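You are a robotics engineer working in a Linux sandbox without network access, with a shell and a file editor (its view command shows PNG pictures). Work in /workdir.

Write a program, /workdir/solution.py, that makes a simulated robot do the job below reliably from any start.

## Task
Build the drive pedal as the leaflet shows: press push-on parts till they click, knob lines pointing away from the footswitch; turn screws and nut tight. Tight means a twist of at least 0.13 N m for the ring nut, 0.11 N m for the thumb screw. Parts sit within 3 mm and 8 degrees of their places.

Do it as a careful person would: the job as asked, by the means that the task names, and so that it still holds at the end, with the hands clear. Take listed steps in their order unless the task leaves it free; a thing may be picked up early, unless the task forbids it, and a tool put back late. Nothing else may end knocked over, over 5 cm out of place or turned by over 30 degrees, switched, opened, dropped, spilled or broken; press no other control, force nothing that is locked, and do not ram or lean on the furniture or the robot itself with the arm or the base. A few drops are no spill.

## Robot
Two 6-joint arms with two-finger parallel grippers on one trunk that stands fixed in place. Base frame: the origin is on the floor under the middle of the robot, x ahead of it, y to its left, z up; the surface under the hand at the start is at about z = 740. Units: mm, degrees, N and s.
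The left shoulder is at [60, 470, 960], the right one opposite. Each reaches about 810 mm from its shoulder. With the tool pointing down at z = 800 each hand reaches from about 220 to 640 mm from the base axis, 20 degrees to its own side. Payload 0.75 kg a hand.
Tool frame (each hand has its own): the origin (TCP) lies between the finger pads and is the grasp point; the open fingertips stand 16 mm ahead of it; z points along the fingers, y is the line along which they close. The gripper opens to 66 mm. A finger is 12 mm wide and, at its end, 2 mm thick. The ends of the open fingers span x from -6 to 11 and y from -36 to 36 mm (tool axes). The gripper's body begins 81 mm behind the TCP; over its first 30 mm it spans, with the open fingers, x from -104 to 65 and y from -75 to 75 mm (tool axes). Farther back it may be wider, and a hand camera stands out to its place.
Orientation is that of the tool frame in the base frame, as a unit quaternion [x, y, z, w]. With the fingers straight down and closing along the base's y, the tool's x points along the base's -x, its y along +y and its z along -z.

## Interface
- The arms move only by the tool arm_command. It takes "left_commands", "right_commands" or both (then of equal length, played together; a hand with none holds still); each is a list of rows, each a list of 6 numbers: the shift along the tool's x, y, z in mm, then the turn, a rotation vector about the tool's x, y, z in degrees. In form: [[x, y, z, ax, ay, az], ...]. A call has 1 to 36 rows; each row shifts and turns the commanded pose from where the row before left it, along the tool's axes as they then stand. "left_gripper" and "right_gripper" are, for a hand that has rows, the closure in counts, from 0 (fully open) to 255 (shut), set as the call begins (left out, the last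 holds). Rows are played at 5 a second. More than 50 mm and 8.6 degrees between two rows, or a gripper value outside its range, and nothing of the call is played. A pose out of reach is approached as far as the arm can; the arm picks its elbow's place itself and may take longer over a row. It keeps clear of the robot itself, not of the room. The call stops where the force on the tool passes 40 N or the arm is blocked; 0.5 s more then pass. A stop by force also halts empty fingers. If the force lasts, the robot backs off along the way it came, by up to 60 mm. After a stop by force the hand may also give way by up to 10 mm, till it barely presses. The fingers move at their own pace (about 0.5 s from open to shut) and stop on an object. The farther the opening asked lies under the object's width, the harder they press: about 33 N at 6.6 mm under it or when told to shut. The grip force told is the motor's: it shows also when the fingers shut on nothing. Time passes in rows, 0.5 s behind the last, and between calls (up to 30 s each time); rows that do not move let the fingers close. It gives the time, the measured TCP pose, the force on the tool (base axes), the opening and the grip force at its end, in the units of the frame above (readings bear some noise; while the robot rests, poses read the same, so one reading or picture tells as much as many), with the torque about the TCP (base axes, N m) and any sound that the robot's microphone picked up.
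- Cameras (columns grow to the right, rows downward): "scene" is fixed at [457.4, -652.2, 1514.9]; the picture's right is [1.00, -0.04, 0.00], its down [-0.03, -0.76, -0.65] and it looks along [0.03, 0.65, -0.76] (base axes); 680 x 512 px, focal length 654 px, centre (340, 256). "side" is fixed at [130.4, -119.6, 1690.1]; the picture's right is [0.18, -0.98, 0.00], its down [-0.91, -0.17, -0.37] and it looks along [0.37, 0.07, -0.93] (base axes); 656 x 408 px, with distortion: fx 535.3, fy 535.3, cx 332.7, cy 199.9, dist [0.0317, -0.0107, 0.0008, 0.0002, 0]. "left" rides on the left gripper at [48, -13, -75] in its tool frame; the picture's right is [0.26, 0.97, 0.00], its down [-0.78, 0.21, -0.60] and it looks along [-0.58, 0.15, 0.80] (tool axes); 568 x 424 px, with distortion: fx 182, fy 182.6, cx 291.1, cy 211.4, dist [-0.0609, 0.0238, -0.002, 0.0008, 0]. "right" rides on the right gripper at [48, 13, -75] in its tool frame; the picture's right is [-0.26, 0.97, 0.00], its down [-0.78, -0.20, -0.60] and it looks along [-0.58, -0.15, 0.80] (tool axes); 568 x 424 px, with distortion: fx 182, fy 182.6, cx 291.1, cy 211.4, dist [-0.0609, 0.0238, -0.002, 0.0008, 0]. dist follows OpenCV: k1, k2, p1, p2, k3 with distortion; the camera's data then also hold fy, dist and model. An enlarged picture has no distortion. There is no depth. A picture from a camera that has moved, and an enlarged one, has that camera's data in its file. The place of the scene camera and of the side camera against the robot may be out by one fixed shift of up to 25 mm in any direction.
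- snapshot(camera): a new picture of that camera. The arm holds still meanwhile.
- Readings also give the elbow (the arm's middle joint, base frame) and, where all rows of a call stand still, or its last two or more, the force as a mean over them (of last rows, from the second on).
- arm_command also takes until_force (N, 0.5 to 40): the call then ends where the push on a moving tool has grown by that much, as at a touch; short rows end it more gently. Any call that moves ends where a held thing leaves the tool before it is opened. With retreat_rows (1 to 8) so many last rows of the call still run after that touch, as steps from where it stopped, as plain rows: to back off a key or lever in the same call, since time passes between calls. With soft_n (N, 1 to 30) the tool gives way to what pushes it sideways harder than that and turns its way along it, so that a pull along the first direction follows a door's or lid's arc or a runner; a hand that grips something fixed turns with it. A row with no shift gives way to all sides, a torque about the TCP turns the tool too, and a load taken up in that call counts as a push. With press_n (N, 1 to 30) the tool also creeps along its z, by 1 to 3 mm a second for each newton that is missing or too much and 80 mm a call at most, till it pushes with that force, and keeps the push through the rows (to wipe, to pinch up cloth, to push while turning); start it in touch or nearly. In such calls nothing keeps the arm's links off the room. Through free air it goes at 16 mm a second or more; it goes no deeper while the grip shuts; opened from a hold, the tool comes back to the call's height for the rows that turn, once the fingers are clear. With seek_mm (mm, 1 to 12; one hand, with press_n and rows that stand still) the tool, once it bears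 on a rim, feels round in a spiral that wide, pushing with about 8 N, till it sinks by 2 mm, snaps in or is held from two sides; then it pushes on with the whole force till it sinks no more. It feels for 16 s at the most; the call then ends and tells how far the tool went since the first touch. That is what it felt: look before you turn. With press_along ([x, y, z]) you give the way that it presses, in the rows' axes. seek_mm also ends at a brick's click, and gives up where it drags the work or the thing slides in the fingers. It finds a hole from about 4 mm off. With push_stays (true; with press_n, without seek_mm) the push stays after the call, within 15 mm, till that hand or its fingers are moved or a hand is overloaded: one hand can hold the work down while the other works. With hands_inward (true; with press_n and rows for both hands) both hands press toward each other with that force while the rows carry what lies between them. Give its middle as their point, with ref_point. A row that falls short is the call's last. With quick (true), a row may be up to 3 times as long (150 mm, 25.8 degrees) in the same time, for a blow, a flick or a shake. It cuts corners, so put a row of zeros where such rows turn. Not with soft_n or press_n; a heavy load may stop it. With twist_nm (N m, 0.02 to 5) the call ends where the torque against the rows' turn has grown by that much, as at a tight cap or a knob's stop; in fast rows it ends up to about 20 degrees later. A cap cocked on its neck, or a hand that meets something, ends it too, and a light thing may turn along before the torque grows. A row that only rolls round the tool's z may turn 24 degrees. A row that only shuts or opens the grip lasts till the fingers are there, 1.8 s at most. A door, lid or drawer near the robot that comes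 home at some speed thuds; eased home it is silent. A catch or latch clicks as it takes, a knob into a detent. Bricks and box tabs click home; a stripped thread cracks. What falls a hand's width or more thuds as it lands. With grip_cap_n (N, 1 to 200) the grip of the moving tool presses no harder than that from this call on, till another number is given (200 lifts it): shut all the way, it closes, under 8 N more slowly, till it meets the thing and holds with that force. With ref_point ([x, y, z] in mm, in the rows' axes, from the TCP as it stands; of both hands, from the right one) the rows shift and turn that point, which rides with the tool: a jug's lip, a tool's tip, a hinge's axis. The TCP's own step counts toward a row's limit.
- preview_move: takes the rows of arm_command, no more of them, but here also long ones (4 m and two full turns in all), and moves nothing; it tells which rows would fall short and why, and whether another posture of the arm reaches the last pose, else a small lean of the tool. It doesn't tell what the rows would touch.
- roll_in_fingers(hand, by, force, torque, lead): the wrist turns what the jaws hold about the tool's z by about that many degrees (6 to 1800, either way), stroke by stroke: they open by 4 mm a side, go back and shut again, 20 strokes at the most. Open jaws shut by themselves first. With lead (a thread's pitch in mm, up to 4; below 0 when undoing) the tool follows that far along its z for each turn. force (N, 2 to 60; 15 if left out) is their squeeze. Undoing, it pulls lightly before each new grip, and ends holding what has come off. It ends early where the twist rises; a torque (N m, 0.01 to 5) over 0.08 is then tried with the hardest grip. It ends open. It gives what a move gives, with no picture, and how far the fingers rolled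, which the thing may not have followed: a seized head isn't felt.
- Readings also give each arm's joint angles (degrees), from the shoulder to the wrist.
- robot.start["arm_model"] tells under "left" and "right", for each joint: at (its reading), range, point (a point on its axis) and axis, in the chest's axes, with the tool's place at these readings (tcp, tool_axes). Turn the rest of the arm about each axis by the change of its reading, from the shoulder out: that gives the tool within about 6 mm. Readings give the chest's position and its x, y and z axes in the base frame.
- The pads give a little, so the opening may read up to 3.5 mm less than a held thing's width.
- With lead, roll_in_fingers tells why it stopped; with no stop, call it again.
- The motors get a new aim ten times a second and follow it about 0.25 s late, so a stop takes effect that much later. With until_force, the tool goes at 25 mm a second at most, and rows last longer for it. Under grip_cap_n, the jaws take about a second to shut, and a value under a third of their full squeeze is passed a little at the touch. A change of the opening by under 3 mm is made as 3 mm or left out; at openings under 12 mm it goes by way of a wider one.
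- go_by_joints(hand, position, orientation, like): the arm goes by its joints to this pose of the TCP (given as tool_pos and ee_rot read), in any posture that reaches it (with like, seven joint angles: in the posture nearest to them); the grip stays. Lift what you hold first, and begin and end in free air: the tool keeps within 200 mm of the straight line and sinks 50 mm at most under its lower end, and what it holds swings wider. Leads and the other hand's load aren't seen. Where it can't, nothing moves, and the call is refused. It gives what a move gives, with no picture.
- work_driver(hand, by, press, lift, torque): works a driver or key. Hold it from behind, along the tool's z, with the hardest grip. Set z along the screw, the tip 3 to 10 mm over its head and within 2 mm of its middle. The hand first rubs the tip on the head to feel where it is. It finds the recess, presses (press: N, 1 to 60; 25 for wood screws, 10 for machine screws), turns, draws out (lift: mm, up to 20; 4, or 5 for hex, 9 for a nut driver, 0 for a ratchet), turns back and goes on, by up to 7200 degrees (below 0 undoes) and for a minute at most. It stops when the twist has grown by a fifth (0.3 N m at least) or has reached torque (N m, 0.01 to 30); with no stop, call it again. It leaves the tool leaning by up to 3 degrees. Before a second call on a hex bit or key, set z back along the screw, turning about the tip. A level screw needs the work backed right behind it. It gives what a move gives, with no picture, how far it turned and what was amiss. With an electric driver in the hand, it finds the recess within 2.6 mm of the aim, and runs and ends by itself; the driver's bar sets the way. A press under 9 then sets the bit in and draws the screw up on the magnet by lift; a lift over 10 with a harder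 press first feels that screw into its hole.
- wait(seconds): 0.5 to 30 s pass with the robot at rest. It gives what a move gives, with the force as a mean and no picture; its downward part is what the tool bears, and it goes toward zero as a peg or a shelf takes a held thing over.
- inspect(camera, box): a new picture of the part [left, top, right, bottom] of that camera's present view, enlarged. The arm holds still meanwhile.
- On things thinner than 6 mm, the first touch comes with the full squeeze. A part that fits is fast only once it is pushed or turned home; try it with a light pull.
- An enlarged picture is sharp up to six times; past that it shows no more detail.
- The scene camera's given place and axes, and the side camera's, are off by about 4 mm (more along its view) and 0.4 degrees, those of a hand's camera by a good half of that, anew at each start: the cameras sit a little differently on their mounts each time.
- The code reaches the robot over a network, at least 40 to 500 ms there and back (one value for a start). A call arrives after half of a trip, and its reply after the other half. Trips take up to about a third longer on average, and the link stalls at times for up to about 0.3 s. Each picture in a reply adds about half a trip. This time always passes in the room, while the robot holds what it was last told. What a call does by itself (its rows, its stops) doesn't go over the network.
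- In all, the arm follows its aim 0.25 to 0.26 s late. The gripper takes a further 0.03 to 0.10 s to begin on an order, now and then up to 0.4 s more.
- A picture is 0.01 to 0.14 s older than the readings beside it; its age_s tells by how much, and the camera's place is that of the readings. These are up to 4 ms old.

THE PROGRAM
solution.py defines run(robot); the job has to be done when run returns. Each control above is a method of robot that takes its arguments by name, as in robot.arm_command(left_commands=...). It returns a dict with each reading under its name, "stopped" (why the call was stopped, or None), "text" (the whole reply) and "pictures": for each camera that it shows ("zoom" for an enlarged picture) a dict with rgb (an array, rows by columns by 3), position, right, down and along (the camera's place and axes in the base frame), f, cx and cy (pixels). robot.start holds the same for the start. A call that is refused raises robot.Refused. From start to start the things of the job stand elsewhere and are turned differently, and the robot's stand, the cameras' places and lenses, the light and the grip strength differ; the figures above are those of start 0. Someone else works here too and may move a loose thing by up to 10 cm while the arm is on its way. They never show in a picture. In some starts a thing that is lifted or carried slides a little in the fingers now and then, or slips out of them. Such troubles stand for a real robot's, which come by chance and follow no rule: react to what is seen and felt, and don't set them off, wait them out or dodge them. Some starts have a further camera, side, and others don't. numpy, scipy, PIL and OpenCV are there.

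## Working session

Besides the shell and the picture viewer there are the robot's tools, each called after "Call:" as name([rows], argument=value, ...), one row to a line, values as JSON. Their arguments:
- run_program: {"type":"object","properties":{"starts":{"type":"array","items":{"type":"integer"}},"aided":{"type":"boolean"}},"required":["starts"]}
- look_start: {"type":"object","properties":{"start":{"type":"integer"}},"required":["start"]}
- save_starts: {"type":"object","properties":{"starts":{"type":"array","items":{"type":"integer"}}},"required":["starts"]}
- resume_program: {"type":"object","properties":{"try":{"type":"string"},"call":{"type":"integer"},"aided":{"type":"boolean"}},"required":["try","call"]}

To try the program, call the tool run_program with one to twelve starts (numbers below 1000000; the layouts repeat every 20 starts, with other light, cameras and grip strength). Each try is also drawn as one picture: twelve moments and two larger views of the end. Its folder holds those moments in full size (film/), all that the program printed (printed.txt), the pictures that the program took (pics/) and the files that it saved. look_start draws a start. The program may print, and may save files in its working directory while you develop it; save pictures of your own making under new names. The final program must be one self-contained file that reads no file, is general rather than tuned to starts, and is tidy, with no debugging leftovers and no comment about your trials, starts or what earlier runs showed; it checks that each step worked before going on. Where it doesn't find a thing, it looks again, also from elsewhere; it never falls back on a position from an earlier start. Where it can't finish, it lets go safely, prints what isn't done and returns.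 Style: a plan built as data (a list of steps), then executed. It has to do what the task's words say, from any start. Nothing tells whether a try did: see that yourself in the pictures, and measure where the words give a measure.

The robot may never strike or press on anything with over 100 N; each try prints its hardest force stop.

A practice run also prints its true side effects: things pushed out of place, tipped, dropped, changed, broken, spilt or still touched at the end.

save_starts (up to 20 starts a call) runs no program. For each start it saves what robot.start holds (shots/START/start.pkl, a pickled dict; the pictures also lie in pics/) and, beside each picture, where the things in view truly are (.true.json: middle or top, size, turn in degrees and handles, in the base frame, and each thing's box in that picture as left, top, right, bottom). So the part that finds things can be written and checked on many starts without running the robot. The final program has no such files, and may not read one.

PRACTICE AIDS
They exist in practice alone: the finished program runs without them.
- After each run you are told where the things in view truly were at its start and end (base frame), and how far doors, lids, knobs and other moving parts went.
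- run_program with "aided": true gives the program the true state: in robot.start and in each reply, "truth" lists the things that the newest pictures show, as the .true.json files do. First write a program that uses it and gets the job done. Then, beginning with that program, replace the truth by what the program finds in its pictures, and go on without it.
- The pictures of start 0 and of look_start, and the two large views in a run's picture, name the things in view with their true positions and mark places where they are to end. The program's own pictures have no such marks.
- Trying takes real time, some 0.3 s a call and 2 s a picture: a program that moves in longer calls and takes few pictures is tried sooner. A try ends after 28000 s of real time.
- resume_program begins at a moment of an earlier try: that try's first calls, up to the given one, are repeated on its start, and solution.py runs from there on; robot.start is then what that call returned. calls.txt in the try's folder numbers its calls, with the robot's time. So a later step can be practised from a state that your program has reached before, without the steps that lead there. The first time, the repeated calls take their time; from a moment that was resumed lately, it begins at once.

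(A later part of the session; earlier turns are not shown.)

```bash
cd /workdir; cat dev/grasp.py
```

```text
from search import *  # DEV
import devlog  # DEV


# ---------------------------------------------------------------- choosing grips

HOVER = 22.0
PROBES = [np.zeros(3)] * 2 + [0.6 * along(angle) for angle in (0, 120, 240)] + [1.1 * along(angle) for angle in (60, 180, 300)]
Grip = collections.namedtuple('Grip', 'pose width cost')
Move = collections.namedtuple('Move', 'cost arm grip start end first_play last_play')
NO_MOVE = Move(np.inf, *[None] * 6)


def grips(centre, closing, width, pitches, depths, asides=(0,), cost=0.0):
    """Grips that close along an axis of the part, as the hand's pose in the part's frame."""
    base = {'x': rz(90), 'y': np.eye(3), 'z': rx(90)}[closing]
    return [Grip(frame(centre + (base @ ry(180 - pitch)) @ (aside, 0, depth), base @ ry(180 - pitch) @ rz(flip)), width,
                 cost + 0.25 * (max(depths) - depth) + 0.15 * abs(aside))
            for pitch in pitches for flip in (0, 180) for depth in depths for aside in asides]


def round_grips(height, width, low, high, depths=(0, 1, 2, 3.3)):
    """Grips across a round part, and along it, which serve to move it out of a tight place."""
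    return (grips(height * EZ, 'y', width, range(0, 181, 10), depths, (0, -2, 2))
            + grips((low + high) / 2 * EZ, 'z', high - low, (0,), (0.3, 1.5, 3), (0, -2.5, 2.5, -4.5, 4.5), 1.5))


def all_round(options, step, centre=(0, 0, 0)):
    """These grips from all sides of an upright axis."""
    return [grip._replace(pose=frame(centre, rz(way)) @ grip.pose) for way in range(0, 360, step) for grip in options]


AROUND = range(-180, 180, 10)
GRIPS = {
    'battery': (grips((0, 1, 11), 'x', 26, range(-60, 61, 10), (1, 2.5, 4))
                + grips((0, 0, 8.5), 'y', 48, AROUND, (0, 3), cost=2) + grips((0, 0, 8.5), 'x', 26, AROUND, (0,), cost=2)),
    'board': (grips((-8, 0, 1), 'y', 50, range(-50, 51, 10), (2, 4), (0, -12, 12))
              + all_round(grips(16 * EZ, 'y', 18, range(0, 51, 10), (5,), cost=2), 30, (-49, 0, 0))),
    'shell': grips((0, 0, 22), 'y', 58, range(-50, 51, 10), (6, 10)),
    'transistor': round_grips(6, 9, -4.6, 11.9),
    'lamp': round_grips(8, 8, -4.6, 23),
    'yellow capacitor': round_grips(7, 10, -4.6, 15),
    'blue capacitor': round_grips(7, 10, -4.6, 15),
    'screw': round_grips(7, 16, -8, 12),
    'washer': grips(1.5 * EZ, 'y', 22, range(0, 51, 10), (0.5, 1.5, 2.5)),
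    'nut': round_grips(4.5, 19, 0, 8),
    'cap': round_grips(5, 22, 0, 11),
    'knob': round_grips(10, 18, 0, 17, (0, 2, 4, 6))}
TURNING_GRIPS = {'screw': grips(9.5 * EZ, 'y', 16, (10, 15, 20, 25, 30), (1.5,), (3,)),
                 'nut': grips(4.5 * EZ, 'y', 19, (0, 10), (1.5,))}
KEYED_GRIPS = {'knob': all_round(grips(10 * EZ, 'y', 18, (0, 10, 20), (0, 3)), 15)}


def twins(kind, pose):
    """The poses that are the same as this one for a round part; the first has its y level."""
    if not kind.round:
        return pose[None]
    level = heading(pose[2, :2]) if abs(pose[2, 2]) < 0.98 else 0
    return np.array([pose @ frame(rotation=rz(level + spin)) for spin in range(0, 360, 15)])


def strain(arm, hands):
    """How awkward these hand poses are for the arm; infinite if they, or the hover over them, are out of reach."""
    q, over = arm.postures(hands), arm.postures(hands + np.outer(np.r_[HOVER * EZ, 0], (0, 0, 0, 1)))
    lean, margin = np.arccos(-hands[..., 2, 2].clip(-1, 1)) / DEG, np.minimum(leeway(q), leeway(over) + 2)
    cost = (lean / 35) ** 2 + 8 * hands[..., 2, 1] ** 2 + np.maximum(14 - margin, 0) / 5 + np.maximum(55 - q[..., 2], 0) / 12
    return np.where((margin > 1) & (lean < 63) & (np.abs(q - over).max(-1) < 25), cost, np.inf)


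def tightness(arm, part, pose, grip):
    """The cost of the lack of room for the fingers and of a free view, and the play to leave the fingers on each side."""
    def room(play, rise):
        return hand_clearance(arm, shifted(pose @ grip.pose, rise * EZ), min(grip.width + 2 * play, FULL_OPENING), [part], False, 2.0)

    closed = room(0, 0)
    for play in (3.5, 2.5, 1.7) if closed > -0.5 else ():
        least = min(closed, *[room(play, rise) for rise in (0, 4, 10, 20)])
        if least > min(closed - 0.01, 1.0) or play < 2 and least > -0.95:
            hidden = hidden_share(arm, shifted(pose @ grip.pose, 4 * EZ), apply(pose, grip.pose[:3, 3]) + 6 * EZ, 5, [part])
            brushing = max(0.3 - closed, -0.2 - least, 0)
            return 1.5 * max(1.2 - least, 0) + 25 * brushing + 0.5 * (3.5 - play) + 3 * hidden, play
    return np.inf, 0


class Station:
    """What it costs an arm to have each grip on a part at one of some poses. The fingers' room is checked as needed."""

    def __init__(self, arm, part, poses, extras=0.0, options=None):
        self.arm, self.part, self.choices = arm, part, {}
        self.options = options or GRIPS[part.name]
        self.poses = np.vstack([[pose] if options else twins(part.kind, pose) for pose in poses])
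        hands = self.poses[None] @ np.array([grip.pose for grip in self.options])[:, None]
        widths = np.array([grip.width for grip in self.options])[:, None]
        tips = hands[..., 2, 3] - 5 * np.abs(hands[..., 2, 0]) - (widths / 2 + 1.3) * np.abs(hands[..., 2, 1])
        floors = np.where(self.poses[:, 2, 3] + (self.poses[:, 2, :3] @ skin_of(part.shape, 6).T).min(1) > MAT_TOP - 2, MAT_TOP, TABLE)
        usable = (hands[..., 2, 2] < -0.45) & (np.abs(hands[..., 2, 1]) < 0.6) & (tips > floors - 0.3)
        self.costs = np.full(usable.shape, np.inf)
        self.costs[usable] = strain(arm, hands[usable])
        self.costs += np.repeat(np.broadcast_to(extras, len(poses)), len(self.poses) // len(poses))
        self.hoped, self.sure = self.costs.min(1), np.full(len(self.options), np.inf)

    def check(self, g):
        """Counts in the room for the cheapest use of this grip that has not been checked yet."""
        k = self.costs[g].argmin()
        extra, play = tightness(self.arm, self.part, self.poses[k], self.options[g])
        if self.costs[g, k] + extra < self.sure[g]:
            self.sure[g], self.choices[g] = self.costs[g, k] + extra, (self.poses[k], play)
        self.costs[g, k] = np.inf
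        self.hoped[g] = min(self.costs[g].min(), self.sure[g])


def plan_move(start, end, limit=np.inf):
    """About the cheapest grip with which the part can be taken at one station and left at the other."""
    own = np.array([grip.cost for grip in start.options])
    for count in range(9000):
        hoped, sure = own + start.hoped + end.hoped, own + start.sure + end.sure
        g = hoped.argmin()
        if not hoped[g] < min(limit, sure.min() - 0.05 - count / 400):
            break
        (start if start.sure[g] - start.hoped[g] > end.sure[g] - end.hoped[g] else end).check(g)
    g = sure.argmin()
    if not sure[g] < limit:
        return NO_MOVE
    (first, first_play), (last, last_play) = start.choices[g], end.choices[g]
    return Move(sure[g], start.arm, start.options[g], first, last, first_play, last_play)


def cheapest(moves):
    return min([NO_MOVE, *moves], key=lambda move: move.cost)


def resting_at(part, point):
    """The poses in which a part may be left at that place, with their costs: lying, standing, or else as it is held."""
    kind = part.kind
    lying = resting((90,), 30) if kind.round and kind.name != 'washer' else []
    standing = [] if kind.wires else [np.eye(3)] if kind.round else headings(30)
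    rests = [(rest, kind.skin, 0) for rest in standing + lying]
    for arm in part.world.arms:
        if arm.held is part:
            skin = apply(inverse(part.local), hand_skin(arm, arm.gap)) - kind.shape.middle
            rests += [(rz(way) @ aligning(arm.pose[:3, 2], -EZ) @ part.pose[:3, :3], skin, 6) for way in range(0, 360, 30)]
    return [(frame(point - (rest[2] @ skin.T).min() * EZ - rest @ kind.shape.middle, rest), cost) for rest, skin, cost in rests]


def rests_freely(part, pose):
    """Whether the part would touch nothing there, and be borne by the table or by the mat alone."""
    world, skin = part.world, apply(pose, skin_of(part.shape, 3))
    beyond = np.abs(apply(inverse(world.mat.pose), skin)[:, :2]) - world.mat.shape.high[:2]
    borne = skin[:, 2].min() < MAT_TOP - 2 or beyond.max() < 0
    return borne and clearance(world, skin + 3.5 * EZ, [part], 3) > 2.8


def free_rests(part, points, count):
    """Poses for a part to be left in, with their costs, at the roomiest of the points, which have costs of their own."""
    world, rests, chosen = part.world, [], []
    others = [body for body in (world.mat, world.plate, *world.parts) if body.known and body is not part]
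    skin = np.vstack([apply(body.pose, skin_of(body.shape, 6)) for body in others])
    costs = []
    for point, cost in points:
        gaps = np.linalg.norm((skin - point)[:, :2], axis=1) - 0.3 * (skin[:, 2] - point[2] - 12).clip(0)
        room = gaps[skin[:, 2] > point[2] + 2].min() - part.shape.reach
        costs.append(cost + max(30 - room, 0) / 6 if room > 3 - 0.7 * part.shape.reach else np.inf)
    for k in np.argsort(costs)[:min(np.isfinite(costs).sum(), 60)]:
        if len(chosen) < count and all(norm(points[k][0] - other) > 45 for other in chosen):
            free = [(pose, costs[k] + cost) for pose, cost in resting_at(part, points[k][0]) if rests_freely(part, pose)]
            rests, chosen = rests + free, chosen + [points[k][0]] * bool(free)
    return rests


def mat_points(world, reach):
    """Places on the mat for a part of that size, in the mat's frame."""
    edge = world.mat.shape.high[:2] - max(0.5 * reach, 15)
    return grid(np.linspace(-edge[0], edge[0], 17), np.linspace(-edge[1], edge[1], 41), [0])


def stopovers(part, count):
    """Poses in which a part can be left and taken anew: so many places each behind the mat, on it, and between the arms."""
    world = part.world
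    behind = [(point, norm(point - (560, -280, TABLE)) / 150) for point in grid(range(540, 630, 20), range(-410, 160, 20), [TABLE])]
    on = [(point, abs(point[1]) / 100 + max(point[0] - 330, 0) / 100) for point in apply(world.mat.pose, mat_points(world, part.shape.reach))]
    middle = [(point, abs(point[1]) / 100 + point[0] / 230) for point in grid(range(230, 600, 15), range(-120, 121, 20), [TABLE])]
    return [rest for points in (behind, on, middle) for rest in free_rests(part, points, count)]


def free_holes(part):
    """Poses in which a lying part with a shank or with legs can be stood in its rack."""
    poses = [part.world.mat.pose @ frame(hole) for hole in part.kind.seats if part.kind.wires and part.pose[2, 2] < 0.9]
    others = [other for other in part.world.parts if other.known and other is not part]
    return [pose for pose in poses if all(norm(other.middle - pose[:3, 3]) > 20 for other in others)][:2]


def route(part, seat, content):
    """The next move that takes a part towards its seat, and whether it gets there."""
    arms, options, holes = part.world.arms, KEYED_GRIPS.get(part.name), free_holes(part)

    def onward(pose, ends, limit=np.inf):
        return cheapest(plan_move(Station(end.arm, part, [pose], 0, options), end, limit) for end in ends)

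    direct = onward(part.pose, [Station(arm, part, [seat], 0, options) for arm in arms])
    say('direct', part.name, direct.cost)  # DEV
    if direct.cost < content:
        return direct, True
    starts = [Station(arm, part, [part.pose]) for arm in arms]
    goals = [Station(arm, part, [seat, *holes], [0] + [5] * len(holes), options) for arm in arms]
    starts, first = [start for start in starts if plan_move(start, start) is not NO_MOVE], NO_MOVE
    for count in (1, 4) if starts else ():
        poses, extras = [], []
        for pose, cost in stopovers(part, count) + [(hole, 1) for hole in holes]:
            hopeless = 20 + angle_between(pose[:3, 2], EZ) / 20 + norm(pose[:3, 3] - seat[:3, 3]) / 100
            hopeless += 20 * (np.abs(apply(pose, part.kind.ends) - apply(part.pose, part.kind.ends)).max() < 20)
            limit = min([*extras, 12]) + 3 * count - cost
            poses.append(pose), extras.append(cost + min(onward(pose, goals, limit).cost, hopeless))
        first = cheapest([first, *[plan_move(start, Station(start.arm, part, poses, extras)) for start in starts if poses]])
        say('by stopover', count, first.cost)  # DEV
        if min(first.cost, direct.cost) < 20:
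            break
    return (direct, True) if direct.cost < first.cost + 1 else (first, False)


# ---------------------------------------------------------------- taking and leaving

def look_at(arm, part):
    return arm.look(part.middle, part.shape.reach + 12)


def carried(part, before):
    """The motion that has taken the part from that pose to its present one, without a round part's spin."""
    if not part.kind.round:
        return part.pose @ inverse(before)
    turning = aligning(before[:3, 2], part.pose[:3, 2])
    return frame(part.middle - turning @ apply(before, part.shape.middle), turning)


def reach_for(arm, goal, opening, part):
    """Lowers the open hand to a grip on a part; where things stand close, it passes them a little to one side."""
    def room(shift):
        return min(hand_clearance(arm, shifted(goal, shift + rise * EZ), opening, [part], False, 3.0) for rise in (2, 6, 10, 15))

    side = unit(np.cross(goal[:3, 1], EZ))
    shift = max((0 * side, 2.5 * side, -2.5 * side), key=lambda shift: room(shift) - 0.3 * norm(shift))
    arm.go(shifted(goal, shift + min(arm.pose[2, 3] - goal[2, 3], HOVER) * EZ), 7, within=1.3)
    if shift.any():
        arm.go(shifted(goal, shift + EZ), 5)
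    arm.go(goal, 5, within=0.9)
    say('at grip', difference(arm.pose, goal), shift)  # DEV
    if norm(arm.pose[:3, 3] - goal[:3, 3]) > 3:
        let_go(arm, opening)
        raise Trouble('the fingers met something')


def take(part, move):
    """Picks a part up, and sees how it sits in the fingers."""
    arm, grip, before = move.arm, move.grip, part.pose
    opening = grip.width + 2 * move.first_play
    say('take', part.name, arm.side, 'cost', move.cost, 'z', grip.pose[:3, 2], (move.start @ grip.pose)[:3, 2], grip.pose[:3, 3], part.middle)  # DEV
    make_room(arm)
    travel(arm, shifted(move.start @ grip.pose, HOVER * EZ), opening)
    part.loosen([0.3, 0.6])
    if observe(arm.world, look_at(arm, part), part) is False or angle_between(before[:3, 2], part.pose[:3, 2]) > 15:
        raise Trouble(f'the {part.name} is not where it was')
    start = carried(part, before) @ move.start
    reach_for(arm, start @ grip.pose, opening, part)
    local = inverse(arm.pose) @ start
    gap = arm.grip(0)
    say('gap', gap, grip.width)  # DEV
    if not grip.width - 4 < gap < grip.width + 2:
        let_go(arm, opening)
        part.known = False
        raise Trouble(f'the fingers did not get the {part.name}')
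    square = aligning(local[:3, :3] @ grip.pose[:3, 1], EY)
    inner = apply(local, grip.pose[:3, 3])
    part.attach(arm.hand, frame(inner * (1, 0, 1), square) @ shifted(local, -inner), [0.7, 0.15, 0.5, 0.7, 3, 0.7])
    arm.held, arm.move, part.seat = part, move._replace(start=start), None
    arm.go(shifted(arm.pose, HOVER * EZ), 7)
    check_hold(arm)


def slipped_pose(arm, view, share):
    """The pose to which the held part has slid or swung between the fingers, if one explains the view much better."""
    part, pivot, axes = arm.held, arm.pose[:3, 3], block_diag(arm.pose[:3, :3], arm.pose[:3, :3])
    cover, veils = axes @ np.diag(np.square([2.5, 0.5, 2.5, 2, 10, 2])) @ axes.T, arm.world.veils(view, part)

    def shown(pose):
        return len(view.outline(part.shape, pose, veils)[0])

    best = 1.5 * max(share - 0.25, 0) * shown(part.pose), None
    for swing, slide in itertools.product((0,) if part.big else range(-60, 61, 15), (0, 5)):
        pose = shifted(arm.pose @ frame(rotation=ry(swing)) @ part.local, -slide * EZ)
        if shown(pose) >= 20:
            step, _, (matched,) = fit_outlines(view, [(part.shape, pose, pivot, veils)], cover)
            pose = nudged(pose, step, pivot)
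            if matched > max(0.52, share + 0.22):
                best = max(best, ((matched - 0.25) * shown(pose), pose), key=lambda slip: slip[0])
    return best[1]


def check_hold(arm):
    """Measures the held part again, unless something hides it."""
    part, world, view = arm.held, arm.world, look_at(arm, arm.held)
    before = part.local  # DEV
    part.loosen([0.2, 0.05, 0.2, 0.2, 0.7, 0.2])
    share = register(world, view, part).get(part, 1)
    pose = slipped_pose(arm, view, share) if share < 0.55 else None
    if pose is not None:
        part.put(arm.hand, pose, [1, 0.3, 1, 1, 4, 1])
        say('slip search', share)  # DEV
        share = register(world, view, part).get(part, 1)
    if share < 0.33 or arm.gap < arm.move.grip.width - 4:
        raise Trouble(f'the {part.name} has slipped')
    read_line(view, part)
    say('in hand', difference(part.local, before))  # DEV


def holding_at(arm, pose, rise=0.0):
    """The hand's pose that has the held part so far over that pose."""
    return shifted(pose, rise * EZ) @ inverse(arm.held.local)


def choose_end(arm, poses, extras=0.0):
    """Plans the rest of the move anew, for the way in which the part sits in the fingers now."""
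    station = Station(arm, arm.held, poses, extras, [arm.move.grip._replace(pose=inverse(arm.held.local))])
    move = plan_move(station, station)
    say('new end', move.cost)  # DEV
    if move is NO_MOVE:
        raise Trouble(f'the {arm.held.name} sits badly in the fingers')
    arm.move = move


def has_slipped(arm, slide, swing):
    """Whether the held part is off the planned grip by more than so many mm or degrees."""
    slip = difference(arm.held.local, inverse(arm.move.grip.pose))
    return norm(slip[:3]) > slide or norm(slip[3:]) > swing


def carry(arm, rise, keyed=False):
    """Takes the held part to so far over the end of its move; gives the move, which a slip may have changed."""
    for arrived in (False, True, True, True):
        if has_slipped(arm, 3.5, 10):
            choose_end(arm, [arm.move.end] if keyed else twins(arm.held.kind, arm.move.end))
        elif arrived:
            return arm.move
        travel(arm, holding_at(arm, arm.move.end, rise))
        check_hold(arm)
    raise Trouble(f'the {arm.held.name} keeps slipping')


def let_go(arm, opening):
    """Opens the fingers and lifts the hand."""
    part, arm.held = arm.held, None
    if part:
        part.lay(part.pose, (1.5, 4))
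    arm.grip(opening)
    arm.go(shifted(arm.pose, HOVER * EZ), 6)


def plumb(arm, goal):
    """The hand's pose straight under it, at the height of the goal."""
    return shifted(arm.pose, (goal - arm.pose)[2, 3] * EZ)


def line_up(arm, base, place, rise):
    """Brings the held part to rest so far over its place on the base, as seen from close by."""
    foot = apply(arm.held.local, (0, 0, min(arm.held.shape.low[2], 0)))
    for within in (0.45, 0.55, 0.7):
        arm.go(holding_at(arm, base.pose @ place, rise), 5, within=within, pivot=foot)
        check_hold(arm)
        if has_slipped(arm, 9, 16):
            raise Trouble(f'the {arm.held.name} has slipped')
        say('lined up', difference(arm.held.pose, shifted(base.pose @ place, rise * EZ)))  # DEV
        if norm((apply(arm.pose, foot) - apply(holding_at(arm, base.pose @ place, rise), foot)) * (1, 1, 0.4)) < within + 0.1:
            return


def shaken(arm):
    """Allows for what a push may have shifted."""
    arm.hand.loosen([0.3, 0.08])
    arm.world.mat.loosen([0.8, 0.8, 0, 0, 0, 0.2])
    arm.world.plate.loosen([0.4, 0.4, 0, 0, 0, 0.2])


def enter(arm, base, place, entry):
    """Gets the held part past a rim at that height over its place, trying places around if it lands on the rim."""
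    drift = np.zeros(3)
    for probe in PROBES:
        line_up(arm, base, shifted(place, probe - 0.5 * drift @ base.pose[:3, :3]), entry + 1.5)
        goal = plumb(arm, holding_at(arm, base.pose @ place))
        for force, step in ((0, 3), (2, 1.5)):
            height = arm.press(goal, force, step)
            say('enter', entry, height, difference(arm.pose, goal), devlog.force(arm))  # DEV
        drift = (arm.pose - goal)[:3, 3] * (1, 1, 0)
        if height < entry - (2.3 if arm.held.name == 'knob' else 1.4) and norm(drift) < 3.5 or arm.world.clicked:
            return
        drift = drift.clip(-2, 2)
        arm.relax()
        arm.go(shifted(arm.pose, 2 * EZ), 3)
        shaken(arm)
    raise Trouble(f'the {arm.held.name} does not go in')


def sink(arm, goal, force=3):
    """Lowers the hand till it is at the goal or gets no further; gives the height that is left."""
    height = arm.pose[2, 3] - goal[2, 3]
    while True:
        last, height = height, arm.press(goal, force, 4)
        say('sink', force, height, difference(arm.pose, goal), devlog.force(arm))  # DEV
        if height < 0.5 or last - height < 1:
            return height


def set_down(arm):
    """Leaves the held part at the end of its move: on a flat place, or standing in a hole of its rack."""
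    move, part, mat = carry(arm, HOVER), arm.held, arm.world.mat
    place = inverse(mat.pose) @ move.end
    if part.kind.wires and place[2, 2] > 0.9:
        place[:3, 3] = min(part.kind.seats, key=lambda hole: norm(hole - place[:3, 3]))
        enter(arm, mat, place, -part.shape.low[2])
        sink(arm, plumb(arm, holding_at(arm, mat.pose @ place)))
        arm.relax()
    else:
        arm.go(holding_at(arm, move.end, -0.3), 6)
    say('set down', difference(arm.held.pose, move.end))  # DEV
    let_go(arm, move.grip.width + 2 * move.last_play)


def pin_down(part):
    """Makes sure of where a loose part is, and searches for it if it has gone; gives the part."""
    world = part.world
    for _ in range(3):
        if part.known and locate(world, part):
            return part
        search(world, part.kind)
        part = parts_of(world, part.name)[-1]
    raise Trouble(f'the {part.name} cannot be made out')


def park(part, goal):
    """Puts a part on the mat, if possible upright, where it will be easy to take later. False if no grip serves."""
    world, moves = part.world, []
    places = mat_points(world, part.shape.reach)
    later = (np.linalg.norm(apply(goal, places) - SHOULDERS['right'], axis=1) - 560).clip(0) / 30
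    for arm in world.arms:
        points = apply(world.mat.pose, places)
        now = (np.linalg.norm((points - arm.shoulder)[:, :2], axis=1) - 540).clip(0) / 25
        rests = free_rests(part, list(zip(points, now + later)), 2)
        extras = [cost + angle_between(pose[:3, 2], EZ) / 20 + abs(heading(pose[:3, 0])) / 90 * (not part.kind.round) for pose, cost in rests]
        if rests:
            moves.append(plan_move(Station(arm, part, [part.pose]), Station(arm, part, [pose for pose, _ in rests], extras)))
    move = cheapest(moves)
    if move is not NO_MOVE:
        take(part, move)
        set_down(move.arm)
    return move is not NO_MOVE


def put_aside(arm):
    """Leaves the held part at a free place, in whatever way it sits in the fingers."""
    choose_end(arm, *zip(*[(twin, cost) for pose, cost in stopovers(arm.held, 3) for twin in twins(arm.held.kind, pose)]))
    travel(arm, holding_at(arm, arm.move.end, HOVER))
    arm.go(holding_at(arm, arm.move.end, 1), 5)
    let_go(arm, arm.move.grip.width + 2 * arm.move.last_play)


def dislodge(part):
    """Puts a part aside by any grip, even one so askew that the fingers turn it as they shut. False if there is none."""
    skews = np.array([0, 15, -15, 30, -30] if part.kind.round and abs(part.pose[2, 2]) < 0.5 else [0])
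    poses = [frame(part.middle - rz(skew) @ part.middle, rz(skew)) @ part.pose for skew in skews]
    stations = [Station(arm, part, poses, np.abs(skews) / 10) for arm in part.world.arms]
    move = cheapest(map(plan_move, stations, stations))
    if move is not NO_MOVE:
        take(part, move._replace(first_play=move.first_play + angle_between(move.start[:3, 2], part.pose[:3, 2]) / 12))
        put_aside(move.arm)
    return move is not NO_MOVE


def free_up(part):
    """Moves away the nearest loose part that may keep the fingers from this one. False if there is none."""
    gaps = {other: other.shape.clearance(apply(inverse(other.pose) @ part.pose, skin_of(part.shape, 3)), 20)
            for other in part.world.parts if other.known and not other.seat and other is not part}
    return any(gaps[other] < 18 and park(pin_down(other), part.world.mat.pose) for other in sorted(gaps, key=gaps.get))


def fetch(part, seat):
    """Takes a part in a grip that suits its seat, setting it down on the way if it needs another; gives the arm."""
    for content in (7, 7, 10, 14, 30):
        part = pin_down(part)
        move, final = route(part, seat, content)
        if move is not NO_MOVE:
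            take(part, move)
            if final:
                return move.arm
            set_down(move.arm)
        elif not (dislodge(part) or free_up(part)):
            raise Trouble(f'the {part.name} cannot be gripped where it lies')
    raise Trouble(f'the {part.name} cannot be turned the right way')
```

```bash
cd /workdir; cat /tmp/t11.py; cat /tmp/t10.py; cat dev/build.py
```

```text
exec(open('/tmp/map.py').read().split("if __name__")[0])
import grasp
grasp.say=lambda *a: print('    ',*a)
def fake_take(part,move):
    print('    take',move.arm.side,move.cost,(move.start@move.grip.pose)[:3,2],move.first_play,angle_between(move.start[:3,2],part.pose[:3,2])); arm=move.arm
    arm.joints.reading=arm.postures(shifted(move.start@move.grip.pose,HOVER*EZ)); arm.joints.correct(np.zeros(6)); arm.gap=move.grip.width
    part.attach(arm.hand,inverse(move.grip.pose),[0]); arm.held,arm.move=part,move
def fake_aside(arm):
    choose_end(arm, *zip(*[(twin, cost) for pose, cost in stopovers(arm.held,3) for twin in twins(arm.held.kind, pose)]))
    print('    aside',arm.move.end[:3,3],arm.move.end[:3,2]); p=arm.held; arm.held=None; p.lay(arm.move.end)
grasp.take=fake_take; grasp.put_aside=fake_aside
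for run,name,k in (('047_start94','transistor',3),('047_start92','washer',11),('047_start86','battery',0)):
    w,view,others=last(run); p=others[0]; print(run)
    for i in range(3):
        t=time.time(); m,final=route(p,seat_pose(w,SEATS[k]),7)
        if m is NO_MOVE: print('  dislodge',dislodge(p),time.time()-t)
        else:
            print('  move',m.arm.side,m.cost,final,m.end[:3,3],m.end[:3,0],time.time()-t); p.lay(m.end)
            if final: break
exec(open('/tmp/map.py').read().split("if __name__")[0])
import grasp
def feasible(part):
    for arm in part.world.arms:
        st=Station(arm,part,[part.pose]); n=np.isfinite(st.costs).sum(); t=time.time()
        for g in range(len(st.options)):
            while np.isfinite(st.costs[g]).any() and st.costs[g].min()<st.sure[g]: st.check(g)
        ok=np.isfinite(st.sure); print('  ',arm.side,'reachable',n,'with room',ok.sum(),np.sort(st.sure)[:4].round(1),f'{time.time()-t:.1f}s')
if __name__=='__main__':
  for run,name in (('047_start94','transistor'),('047_start92','washer'),('047_start86','battery')):
    w,view,others=last(run)
    for p in parts_of(w,name):
        if not p.seat:
            print(run,p.name,p.middle.round(),p.pose[:3,2].round(2),'target' if p in others else ''); feasible(p)
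            print('   stopovers',np.unique([apply(q,p.shape.middle)[:2].round() for q,c in stopovers(p)],axis=0).tolist())
from mat import *  # DEV


# ---------------------------------------------------------------- fitting the parts

Seat = collections.namedtuple('Seat', 'name base place entries fixing')
EXP = {}  # DEV
PITCH, TIGHT = 1.0, {'screw': 0.11, 'nut': 0.13}


def base_of(world, seat):
    return world.plate if seat.base == 'plate' else parts_of(world, seat.base)[0]


def seat_pose(world, seat):
    return base_of(world, seat).pose @ frame(seat.place)


def misfit(part, seat):
    """By how much a part is beside its seat and over it, and by how many degrees it is turned from it."""
    local = inverse(seat_pose(part.world, seat)) @ part.pose
    spins = part.kind.round and part.name not in KEYED_GRIPS
    return norm(local[:2, 3]), local[2, 3], angle_between(local[:3, 2], EZ) if spins else norm(turn_vector(local[:3, :3]))


def sits(part, seat):
    """Whether a part lies in its seat, or has at least entered it, if it is one to be pushed or turned home."""
    beside, over, turned = misfit(part, seat)
    say('sits', part.name, beside, over, turned, part.fast)  # DEV
    if seat.fixing is None:
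        return beside < 1.8 and abs(over) < 2 and turned < max(4, 190 / part.shape.reach)
    return beside < 4 and -3.5 < over < seat.entries[-1] - 0.8 and turned < (25 if part.fast else 6 if part.name in KEYED_GRIPS else 15)


def occupant(world, seat):
    """The part that is in a seat, if any."""
    for part in parts_of(world, seat.name):
        if not part.seat and norm(misfit(part, seat)[:2]) < 15 and sits(part, seat):
            part.seat, part.fast = seat, seat.fixing is None
        if part.seat == seat:
            return part
    return None


def push_home(arm, goal):
    """Pushes ever harder, till a click has been heard."""
    with contextlib.suppress(Trouble):
        for force in range(4, 38, 3):
            if arm.world.clicked or arm.force > 36 or arm.pose[2, 3] - goal[2, 3] < -2.5:
                return
            arm.press(shifted(goal, -EZ), force, 2)
            say('push', force, difference(arm.pose, goal), devlog.force(arm))  # DEV


def insert(world, seat):
    """Fetches a part, and leaves it in its seat."""
    loose = [part for part in world.parts if part.name == seat.name and not part.seat]
    arm = fetch(max(loose, key=lambda part: 3 * part.known + part.pose[2, 2]), seat_pose(world, seat))
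    part, base, move = arm.held, base_of(world, seat), carry(arm, seat.entries[0] + 13, seat.name in KEYED_GRIPS)
    place = frame(seat.place, rz(heading((inverse(base.pose) @ move.end)[:3, 0])))
    if part.name in KEYED_GRIPS and not part.lined:
        raise Trouble(f'the line of the {part.name} does not show')
    world.clicked = False
    for entry in seat.entries:
        enter(arm, base, place, entry)
    goal = plumb(arm, holding_at(arm, base.pose @ place))
    try:
        sink(arm, goal)
        if seat.fixing == 'click':
            push_home(arm, goal)
    finally:
        arm.relax()
        arm.held = None
        clicked = seat.fixing == 'click' and world.clicked
        part.put(base, base.pose @ place if clicked else shifted(part.pose, max(-misfit(part, seat)[1], 0) * EZ), [1, 2])
        part.seat, part.fast = seat, seat.fixing is None or clicked
        say('down', misfit(part, seat))  # DEV
        let_go(arm, move.grip.width + 2 * move.last_play)
        shaken(arm)
    return arm


def press_top(part):
    """Presses on a part with shut fingers till it clicks."""
    world, top = part.world, part.shape.high[2]
    options = all_round(grips(top * EZ, 'y', 0, (0, 10, 20), (0,)), 30)
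    stations = [Station(arm, part, [part.pose], options=options) for arm in world.arms]
    move = cheapest(map(plan_move, stations, stations))
    if move is NO_MOVE:
        raise Trouble(f'the {part.name} cannot be pressed')
    arm = move.arm
    make_room(arm)
    travel(arm, shifted(part.pose @ move.grip.pose, HOVER * EZ), 0)
    observe(world, look_at(arm, part), part)
    world.clicked = False
    arm.go(shifted(part.pose @ move.grip.pose, 2 * EZ), 7, within=0.9)
    push_home(arm, plumb(arm, shifted(part.pose @ move.grip.pose, -misfit(part, part.seat)[1] * EZ)))
    firmly = arm.force > 30
    arm.relax()
    arm.go(shifted(arm.pose, HOVER * EZ), 6)
    shaken(arm)
    part.loosen([0.1, 0.1, 2, 0.5, 0.5, 0])
    part.fast = world.clicked or firmly and observe(world, look_at(arm, part), part) and misfit(part, part.seat)[1] < 1.3
    return arm


def plan_strokes(part):
    """The arm, the grip, and the spins of the seat from first to last, with which the fingers can turn a part the farthest."""
    seat, spins, best = seat_pose(part.world, part.seat), np.arange(0, 360, 3), (-np.inf, None)
    for arm in part.world.arms:
        station = Station(arm, part, [seat @ frame(rotation=rz(-spin)) for spin in spins], options=TURNING_GRIPS[part.name])
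        for grip, costs in zip(station.options, station.costs):
            hands = station.poses @ grip.pose
            free = [np.isfinite(cost) and hand_clearance(arm, hand, grip.width + 4, [part], False, 2) > 0.8 for hand, cost in zip(hands, costs)]
            for first in range(len(spins)):
                run = [k % len(spins) for k in itertools.takewhile(lambda k: free[k % len(spins)], range(first, first + 33))]
                if len(run) > 6 and np.abs(np.diff(arm.postures(hands[run]), axis=0)).max() < 12:
                    stroke = -spins[first] - np.linspace(0, 3 * (len(run) - 1), math.ceil(3 * (len(run) - 1) / 8.2) + 1)
                    best = max(best, (len(run) - costs[run].max(), arm, grip, stroke), key=lambda plan: plan[0])
    if best[1] is None:
        raise Trouble(f'there is no room to turn the {part.name}')
    return best[1:]


def stroke_poses(part, grip, spins):
    seat = seat_pose(part.world, part.seat)
    axis = shifted(seat, (part.pose - seat)[:3, 3] * (1, 1, 0))
    return np.array([axis @ frame(PITCH * (spin - spins[0]) / 360 * EZ, rz(spin)) @ grip.pose for spin in spins])


def turn_tight(part):
    """Turns a screw or a nut, stroke by stroke, till it resists so much that the fingers slip on it."""
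    world = part.world
    arm, grip, spins = plan_strokes(part)
    say('strokes', arm.side, (seat_pose(world, part.seat) @ grip.pose)[:3, 2], spins[0], spins[-1])  # DEV
    opening, share, twists, tight = grip.width + 6, (spins[0] - spins[-1]) / 360, [], TIGHT[part.name]
    make_room(arm)
    travel(arm, shifted(stroke_poses(part, grip, spins)[0], HOVER * EZ), opening)
    observe(world, look_at(arm, part), part)
    reach_for(arm, stroke_poses(part, grip, spins)[0], opening, part)
    try:
        for stroke in range(math.ceil((max(misfit(part, part.seat)[1], 0) + 1.8) / PITCH / share)):
            hands = stroke_poses(part, grip, spins)
            arm.play([arm.aim] + arm.aims_along(arm.postures(hands[1:]), -2 * EZ)[0][:-2], 0)
            twists.append(-arm.twist)
            say('stroke', stroke, 'twist', twists[-1], 'gap', arm.gap, difference(arm.pose, hands[-1]), devlog.force(arm))  # DEV
            if abs(arm.gap - grip.width + 1) > 2:
                raise Trouble(f'the fingers have lost the {part.name}')
            if stroke > 3 and np.mean(twists[-4:]) > max(tight + 0.06, np.median(twists) + 0.1) and misfit(part, part.seat)[1] < 2:
                break
            arm.follow(list(arm.postures(hands[-2::-1])), opening)
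            part.loosen([0.02, 0.02, 0.7 * PITCH * share, 0.1, 0.1, 0])
            part.local = shifted(part.local, -np.clip(misfit(part, part.seat)[1], 0, PITCH * share) * EZ)
            if stroke % 4 == 0:
                shaken(arm)
                observe(world, look_at(arm, part), part)
                say('  seen', np.array(misfit(part, part.seat)), EXP['truth'](part))  # DEV
            say('  back', difference(arm.pose, stroke_poses(part, grip, spins)[0]))  # DEV
            arm.settle(stroke_poses(part, grip, spins)[0], 1.0, tries=2)
        part.fast = np.mean(twists[-6:]) > tight
    finally:
        arm.relax()
        let_go(arm, opening)
        shaken(arm)
        part.loosen([0.2, 0.2, 2, 1, 1, 0])


def confirm(part, arm=None):
    """Makes sure by sight that a part is in its seat; if not, it counts as loose again."""
    world, seat, fast = part.world, part.seat, part.fast
    if arm and observe(world, look_at(arm, part), part) and sits(part, seat):
        return
    found = locate(world, part)
    part.fast = fast
    if not (found and sits(part, seat)):
        part.seat, part.fast = None, False
        raise Trouble(f'the {part.name} is not in its place')
    if not part.seat:
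        part.put(base_of(world, seat), part.pose, [0.3, 1])
        part.seat = seat


def fit_part(world, seat):
    """Puts a part into its seat and makes it fast there, after any earlier part that is found to be lacking."""
    for earlier in SEATS[:SEATS.index(seat)]:
        if earlier in EXP.get('skip', ()): continue  # DEV
        if not occupant(world, earlier):
            fit_part(world, earlier)
    arm = None if occupant(world, seat) else insert(world, seat)
    part = occupant(world, seat)
    confirm(part, arm)
    if not part.fast:
        confirm(part, {'click': press_top, 'thread': turn_tight}[seat.fixing](part))
    _, over, turned = misfit(part, seat)
    if not part.fast or over > (3.2 if seat.fixing == 'click' else 2):
        part.fast = False
        raise Trouble(f'the {part.name} is not home')
    if part.name in KEYED_GRIPS and turned > 8:
        print(f'The {part.name} at {seat.place[:2]} is on, but its line points amiss.')


SEATS = [Seat('battery', 'plate', (-63, 0, 7), (13, 4.5), None),
         Seat('board', 'plate', (15, 0, 13), (8,), None),
         *[Seat('transistor', 'board', (-1, y, 7), (4.6,), 'click') for y in (0, 18, -18)],
         Seat('lamp', 'board', (-26, 0, 7), (4.6,), 'click'),
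         Seat('yellow capacitor', 'board', (-26, -18, 7), (4.6,), 'click'),
         Seat('blue capacitor', 'board', (-26, 18, 7), (4.6,), 'click'),
         Seat('shell', 'plate', (0, 0, 7), (23, 15), None),
         *[Seat('screw', 'plate', (x, 0, 9.5), (7.9,), 'thread') for x in (90, -90)],
         Seat('washer', 'board', (-49, 0, 28), (20.8, 9.5), None),
         Seat('nut', 'board', (-49, 0, 31), (17.8, 8), 'thread'),
         Seat('cap', 'board', (-49, 0, 42), (6.8,), 'click'),
         *[Seat('knob', 'board', (x, y, 29), (11.8,), 'click') for x, y in POTS]]


# ---------------------------------------------------------------- carrying out the plan

def recover(world):
    """Frees the hands after a step went wrong, and makes sure of the mat."""
    for arm in world.arms:
        arm.trim /= 2
        arm.joints.loosen([0.1])
        shaken(arm)
        if arm.held and arm.gap < arm.move.grip.width / 2:
            arm.held.lay(shifted(arm.held.pose, (MAT_TOP + 5 - arm.held.middle[2]) * EZ))
            arm.held.known, arm.held = False, None
        elif arm.held:
            put_aside(arm)
        if arm.astray:
            arm.regain()
        retire(arm)
        arm.grip(FULL_OPENING)
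    if world.mat.misses >= 2:
        measure_mat(world)
    for board in parts_of(world, 'board'):
        if board.seat and board.misses >= 2 and not any(shell.seat for shell in parts_of(world, 'shell')):
            confirm(board)


Step = collections.namedtuple('Step', 'title action details')


def fitting(seats, verb='fit'):
    return [Step(f'{verb} the {seat.name} at {seat.place[:2]} on the {seat.base}', fit_part, (seat,)) for seat in seats]


PLAN = [Step('find the parts', get_bearings, ()),
        Step('draw the mat near', move_mat, (near_place, PULLING_GRIPS, (30,))),
        *fitting(SEATS[:8]),
        *fitting(SEATS[:2], 'check'),
        *fitting(SEATS[8:10]),
        Step('make room for the near screw', move_mat, (work_place, PUSHING_GRIPS, (20, 25))),
        *fitting(SEATS[10:]),
        Step('put the mat back', move_mat, (home_place, PUSHING_GRIPS, (8, 15, 30)))]
CLEAR_HANDS = Step('take the hands away', recover, ())


def carry_out(world, step):
    """Tries a step several times; gives what went wrong last if it cannot be done."""
    for attempt in range(6):
        try:
            if attempt:
                recover(world)
            step.action(world, *step.details)
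            return None
        except (Trouble, world.arms[0].robot.Refused) as trouble:
            reason = trouble
            say('TROUBLE', trouble)  # DEV
            devlog.trouble()  # DEV
            if attempt == EXP.get('attempts', 6) - 1: break  # DEV
    return reason


def run(robot):
    world = make_world(robot)
    for done, step in enumerate(PLAN):
        trouble = carry_out(world, step)
        if trouble:
            print(f'Giving up: {trouble}. Not done: ' + '; '.join(step.title for step in PLAN[done:]))
            if 0 < done < len(PLAN) - 1:
                carry_out(world, CLEAR_HANDS) or carry_out(world, PLAN[-1])
            break
    else:
        print('The pedal is built.')
    carry_out(world, CLEAR_HANDS)
```

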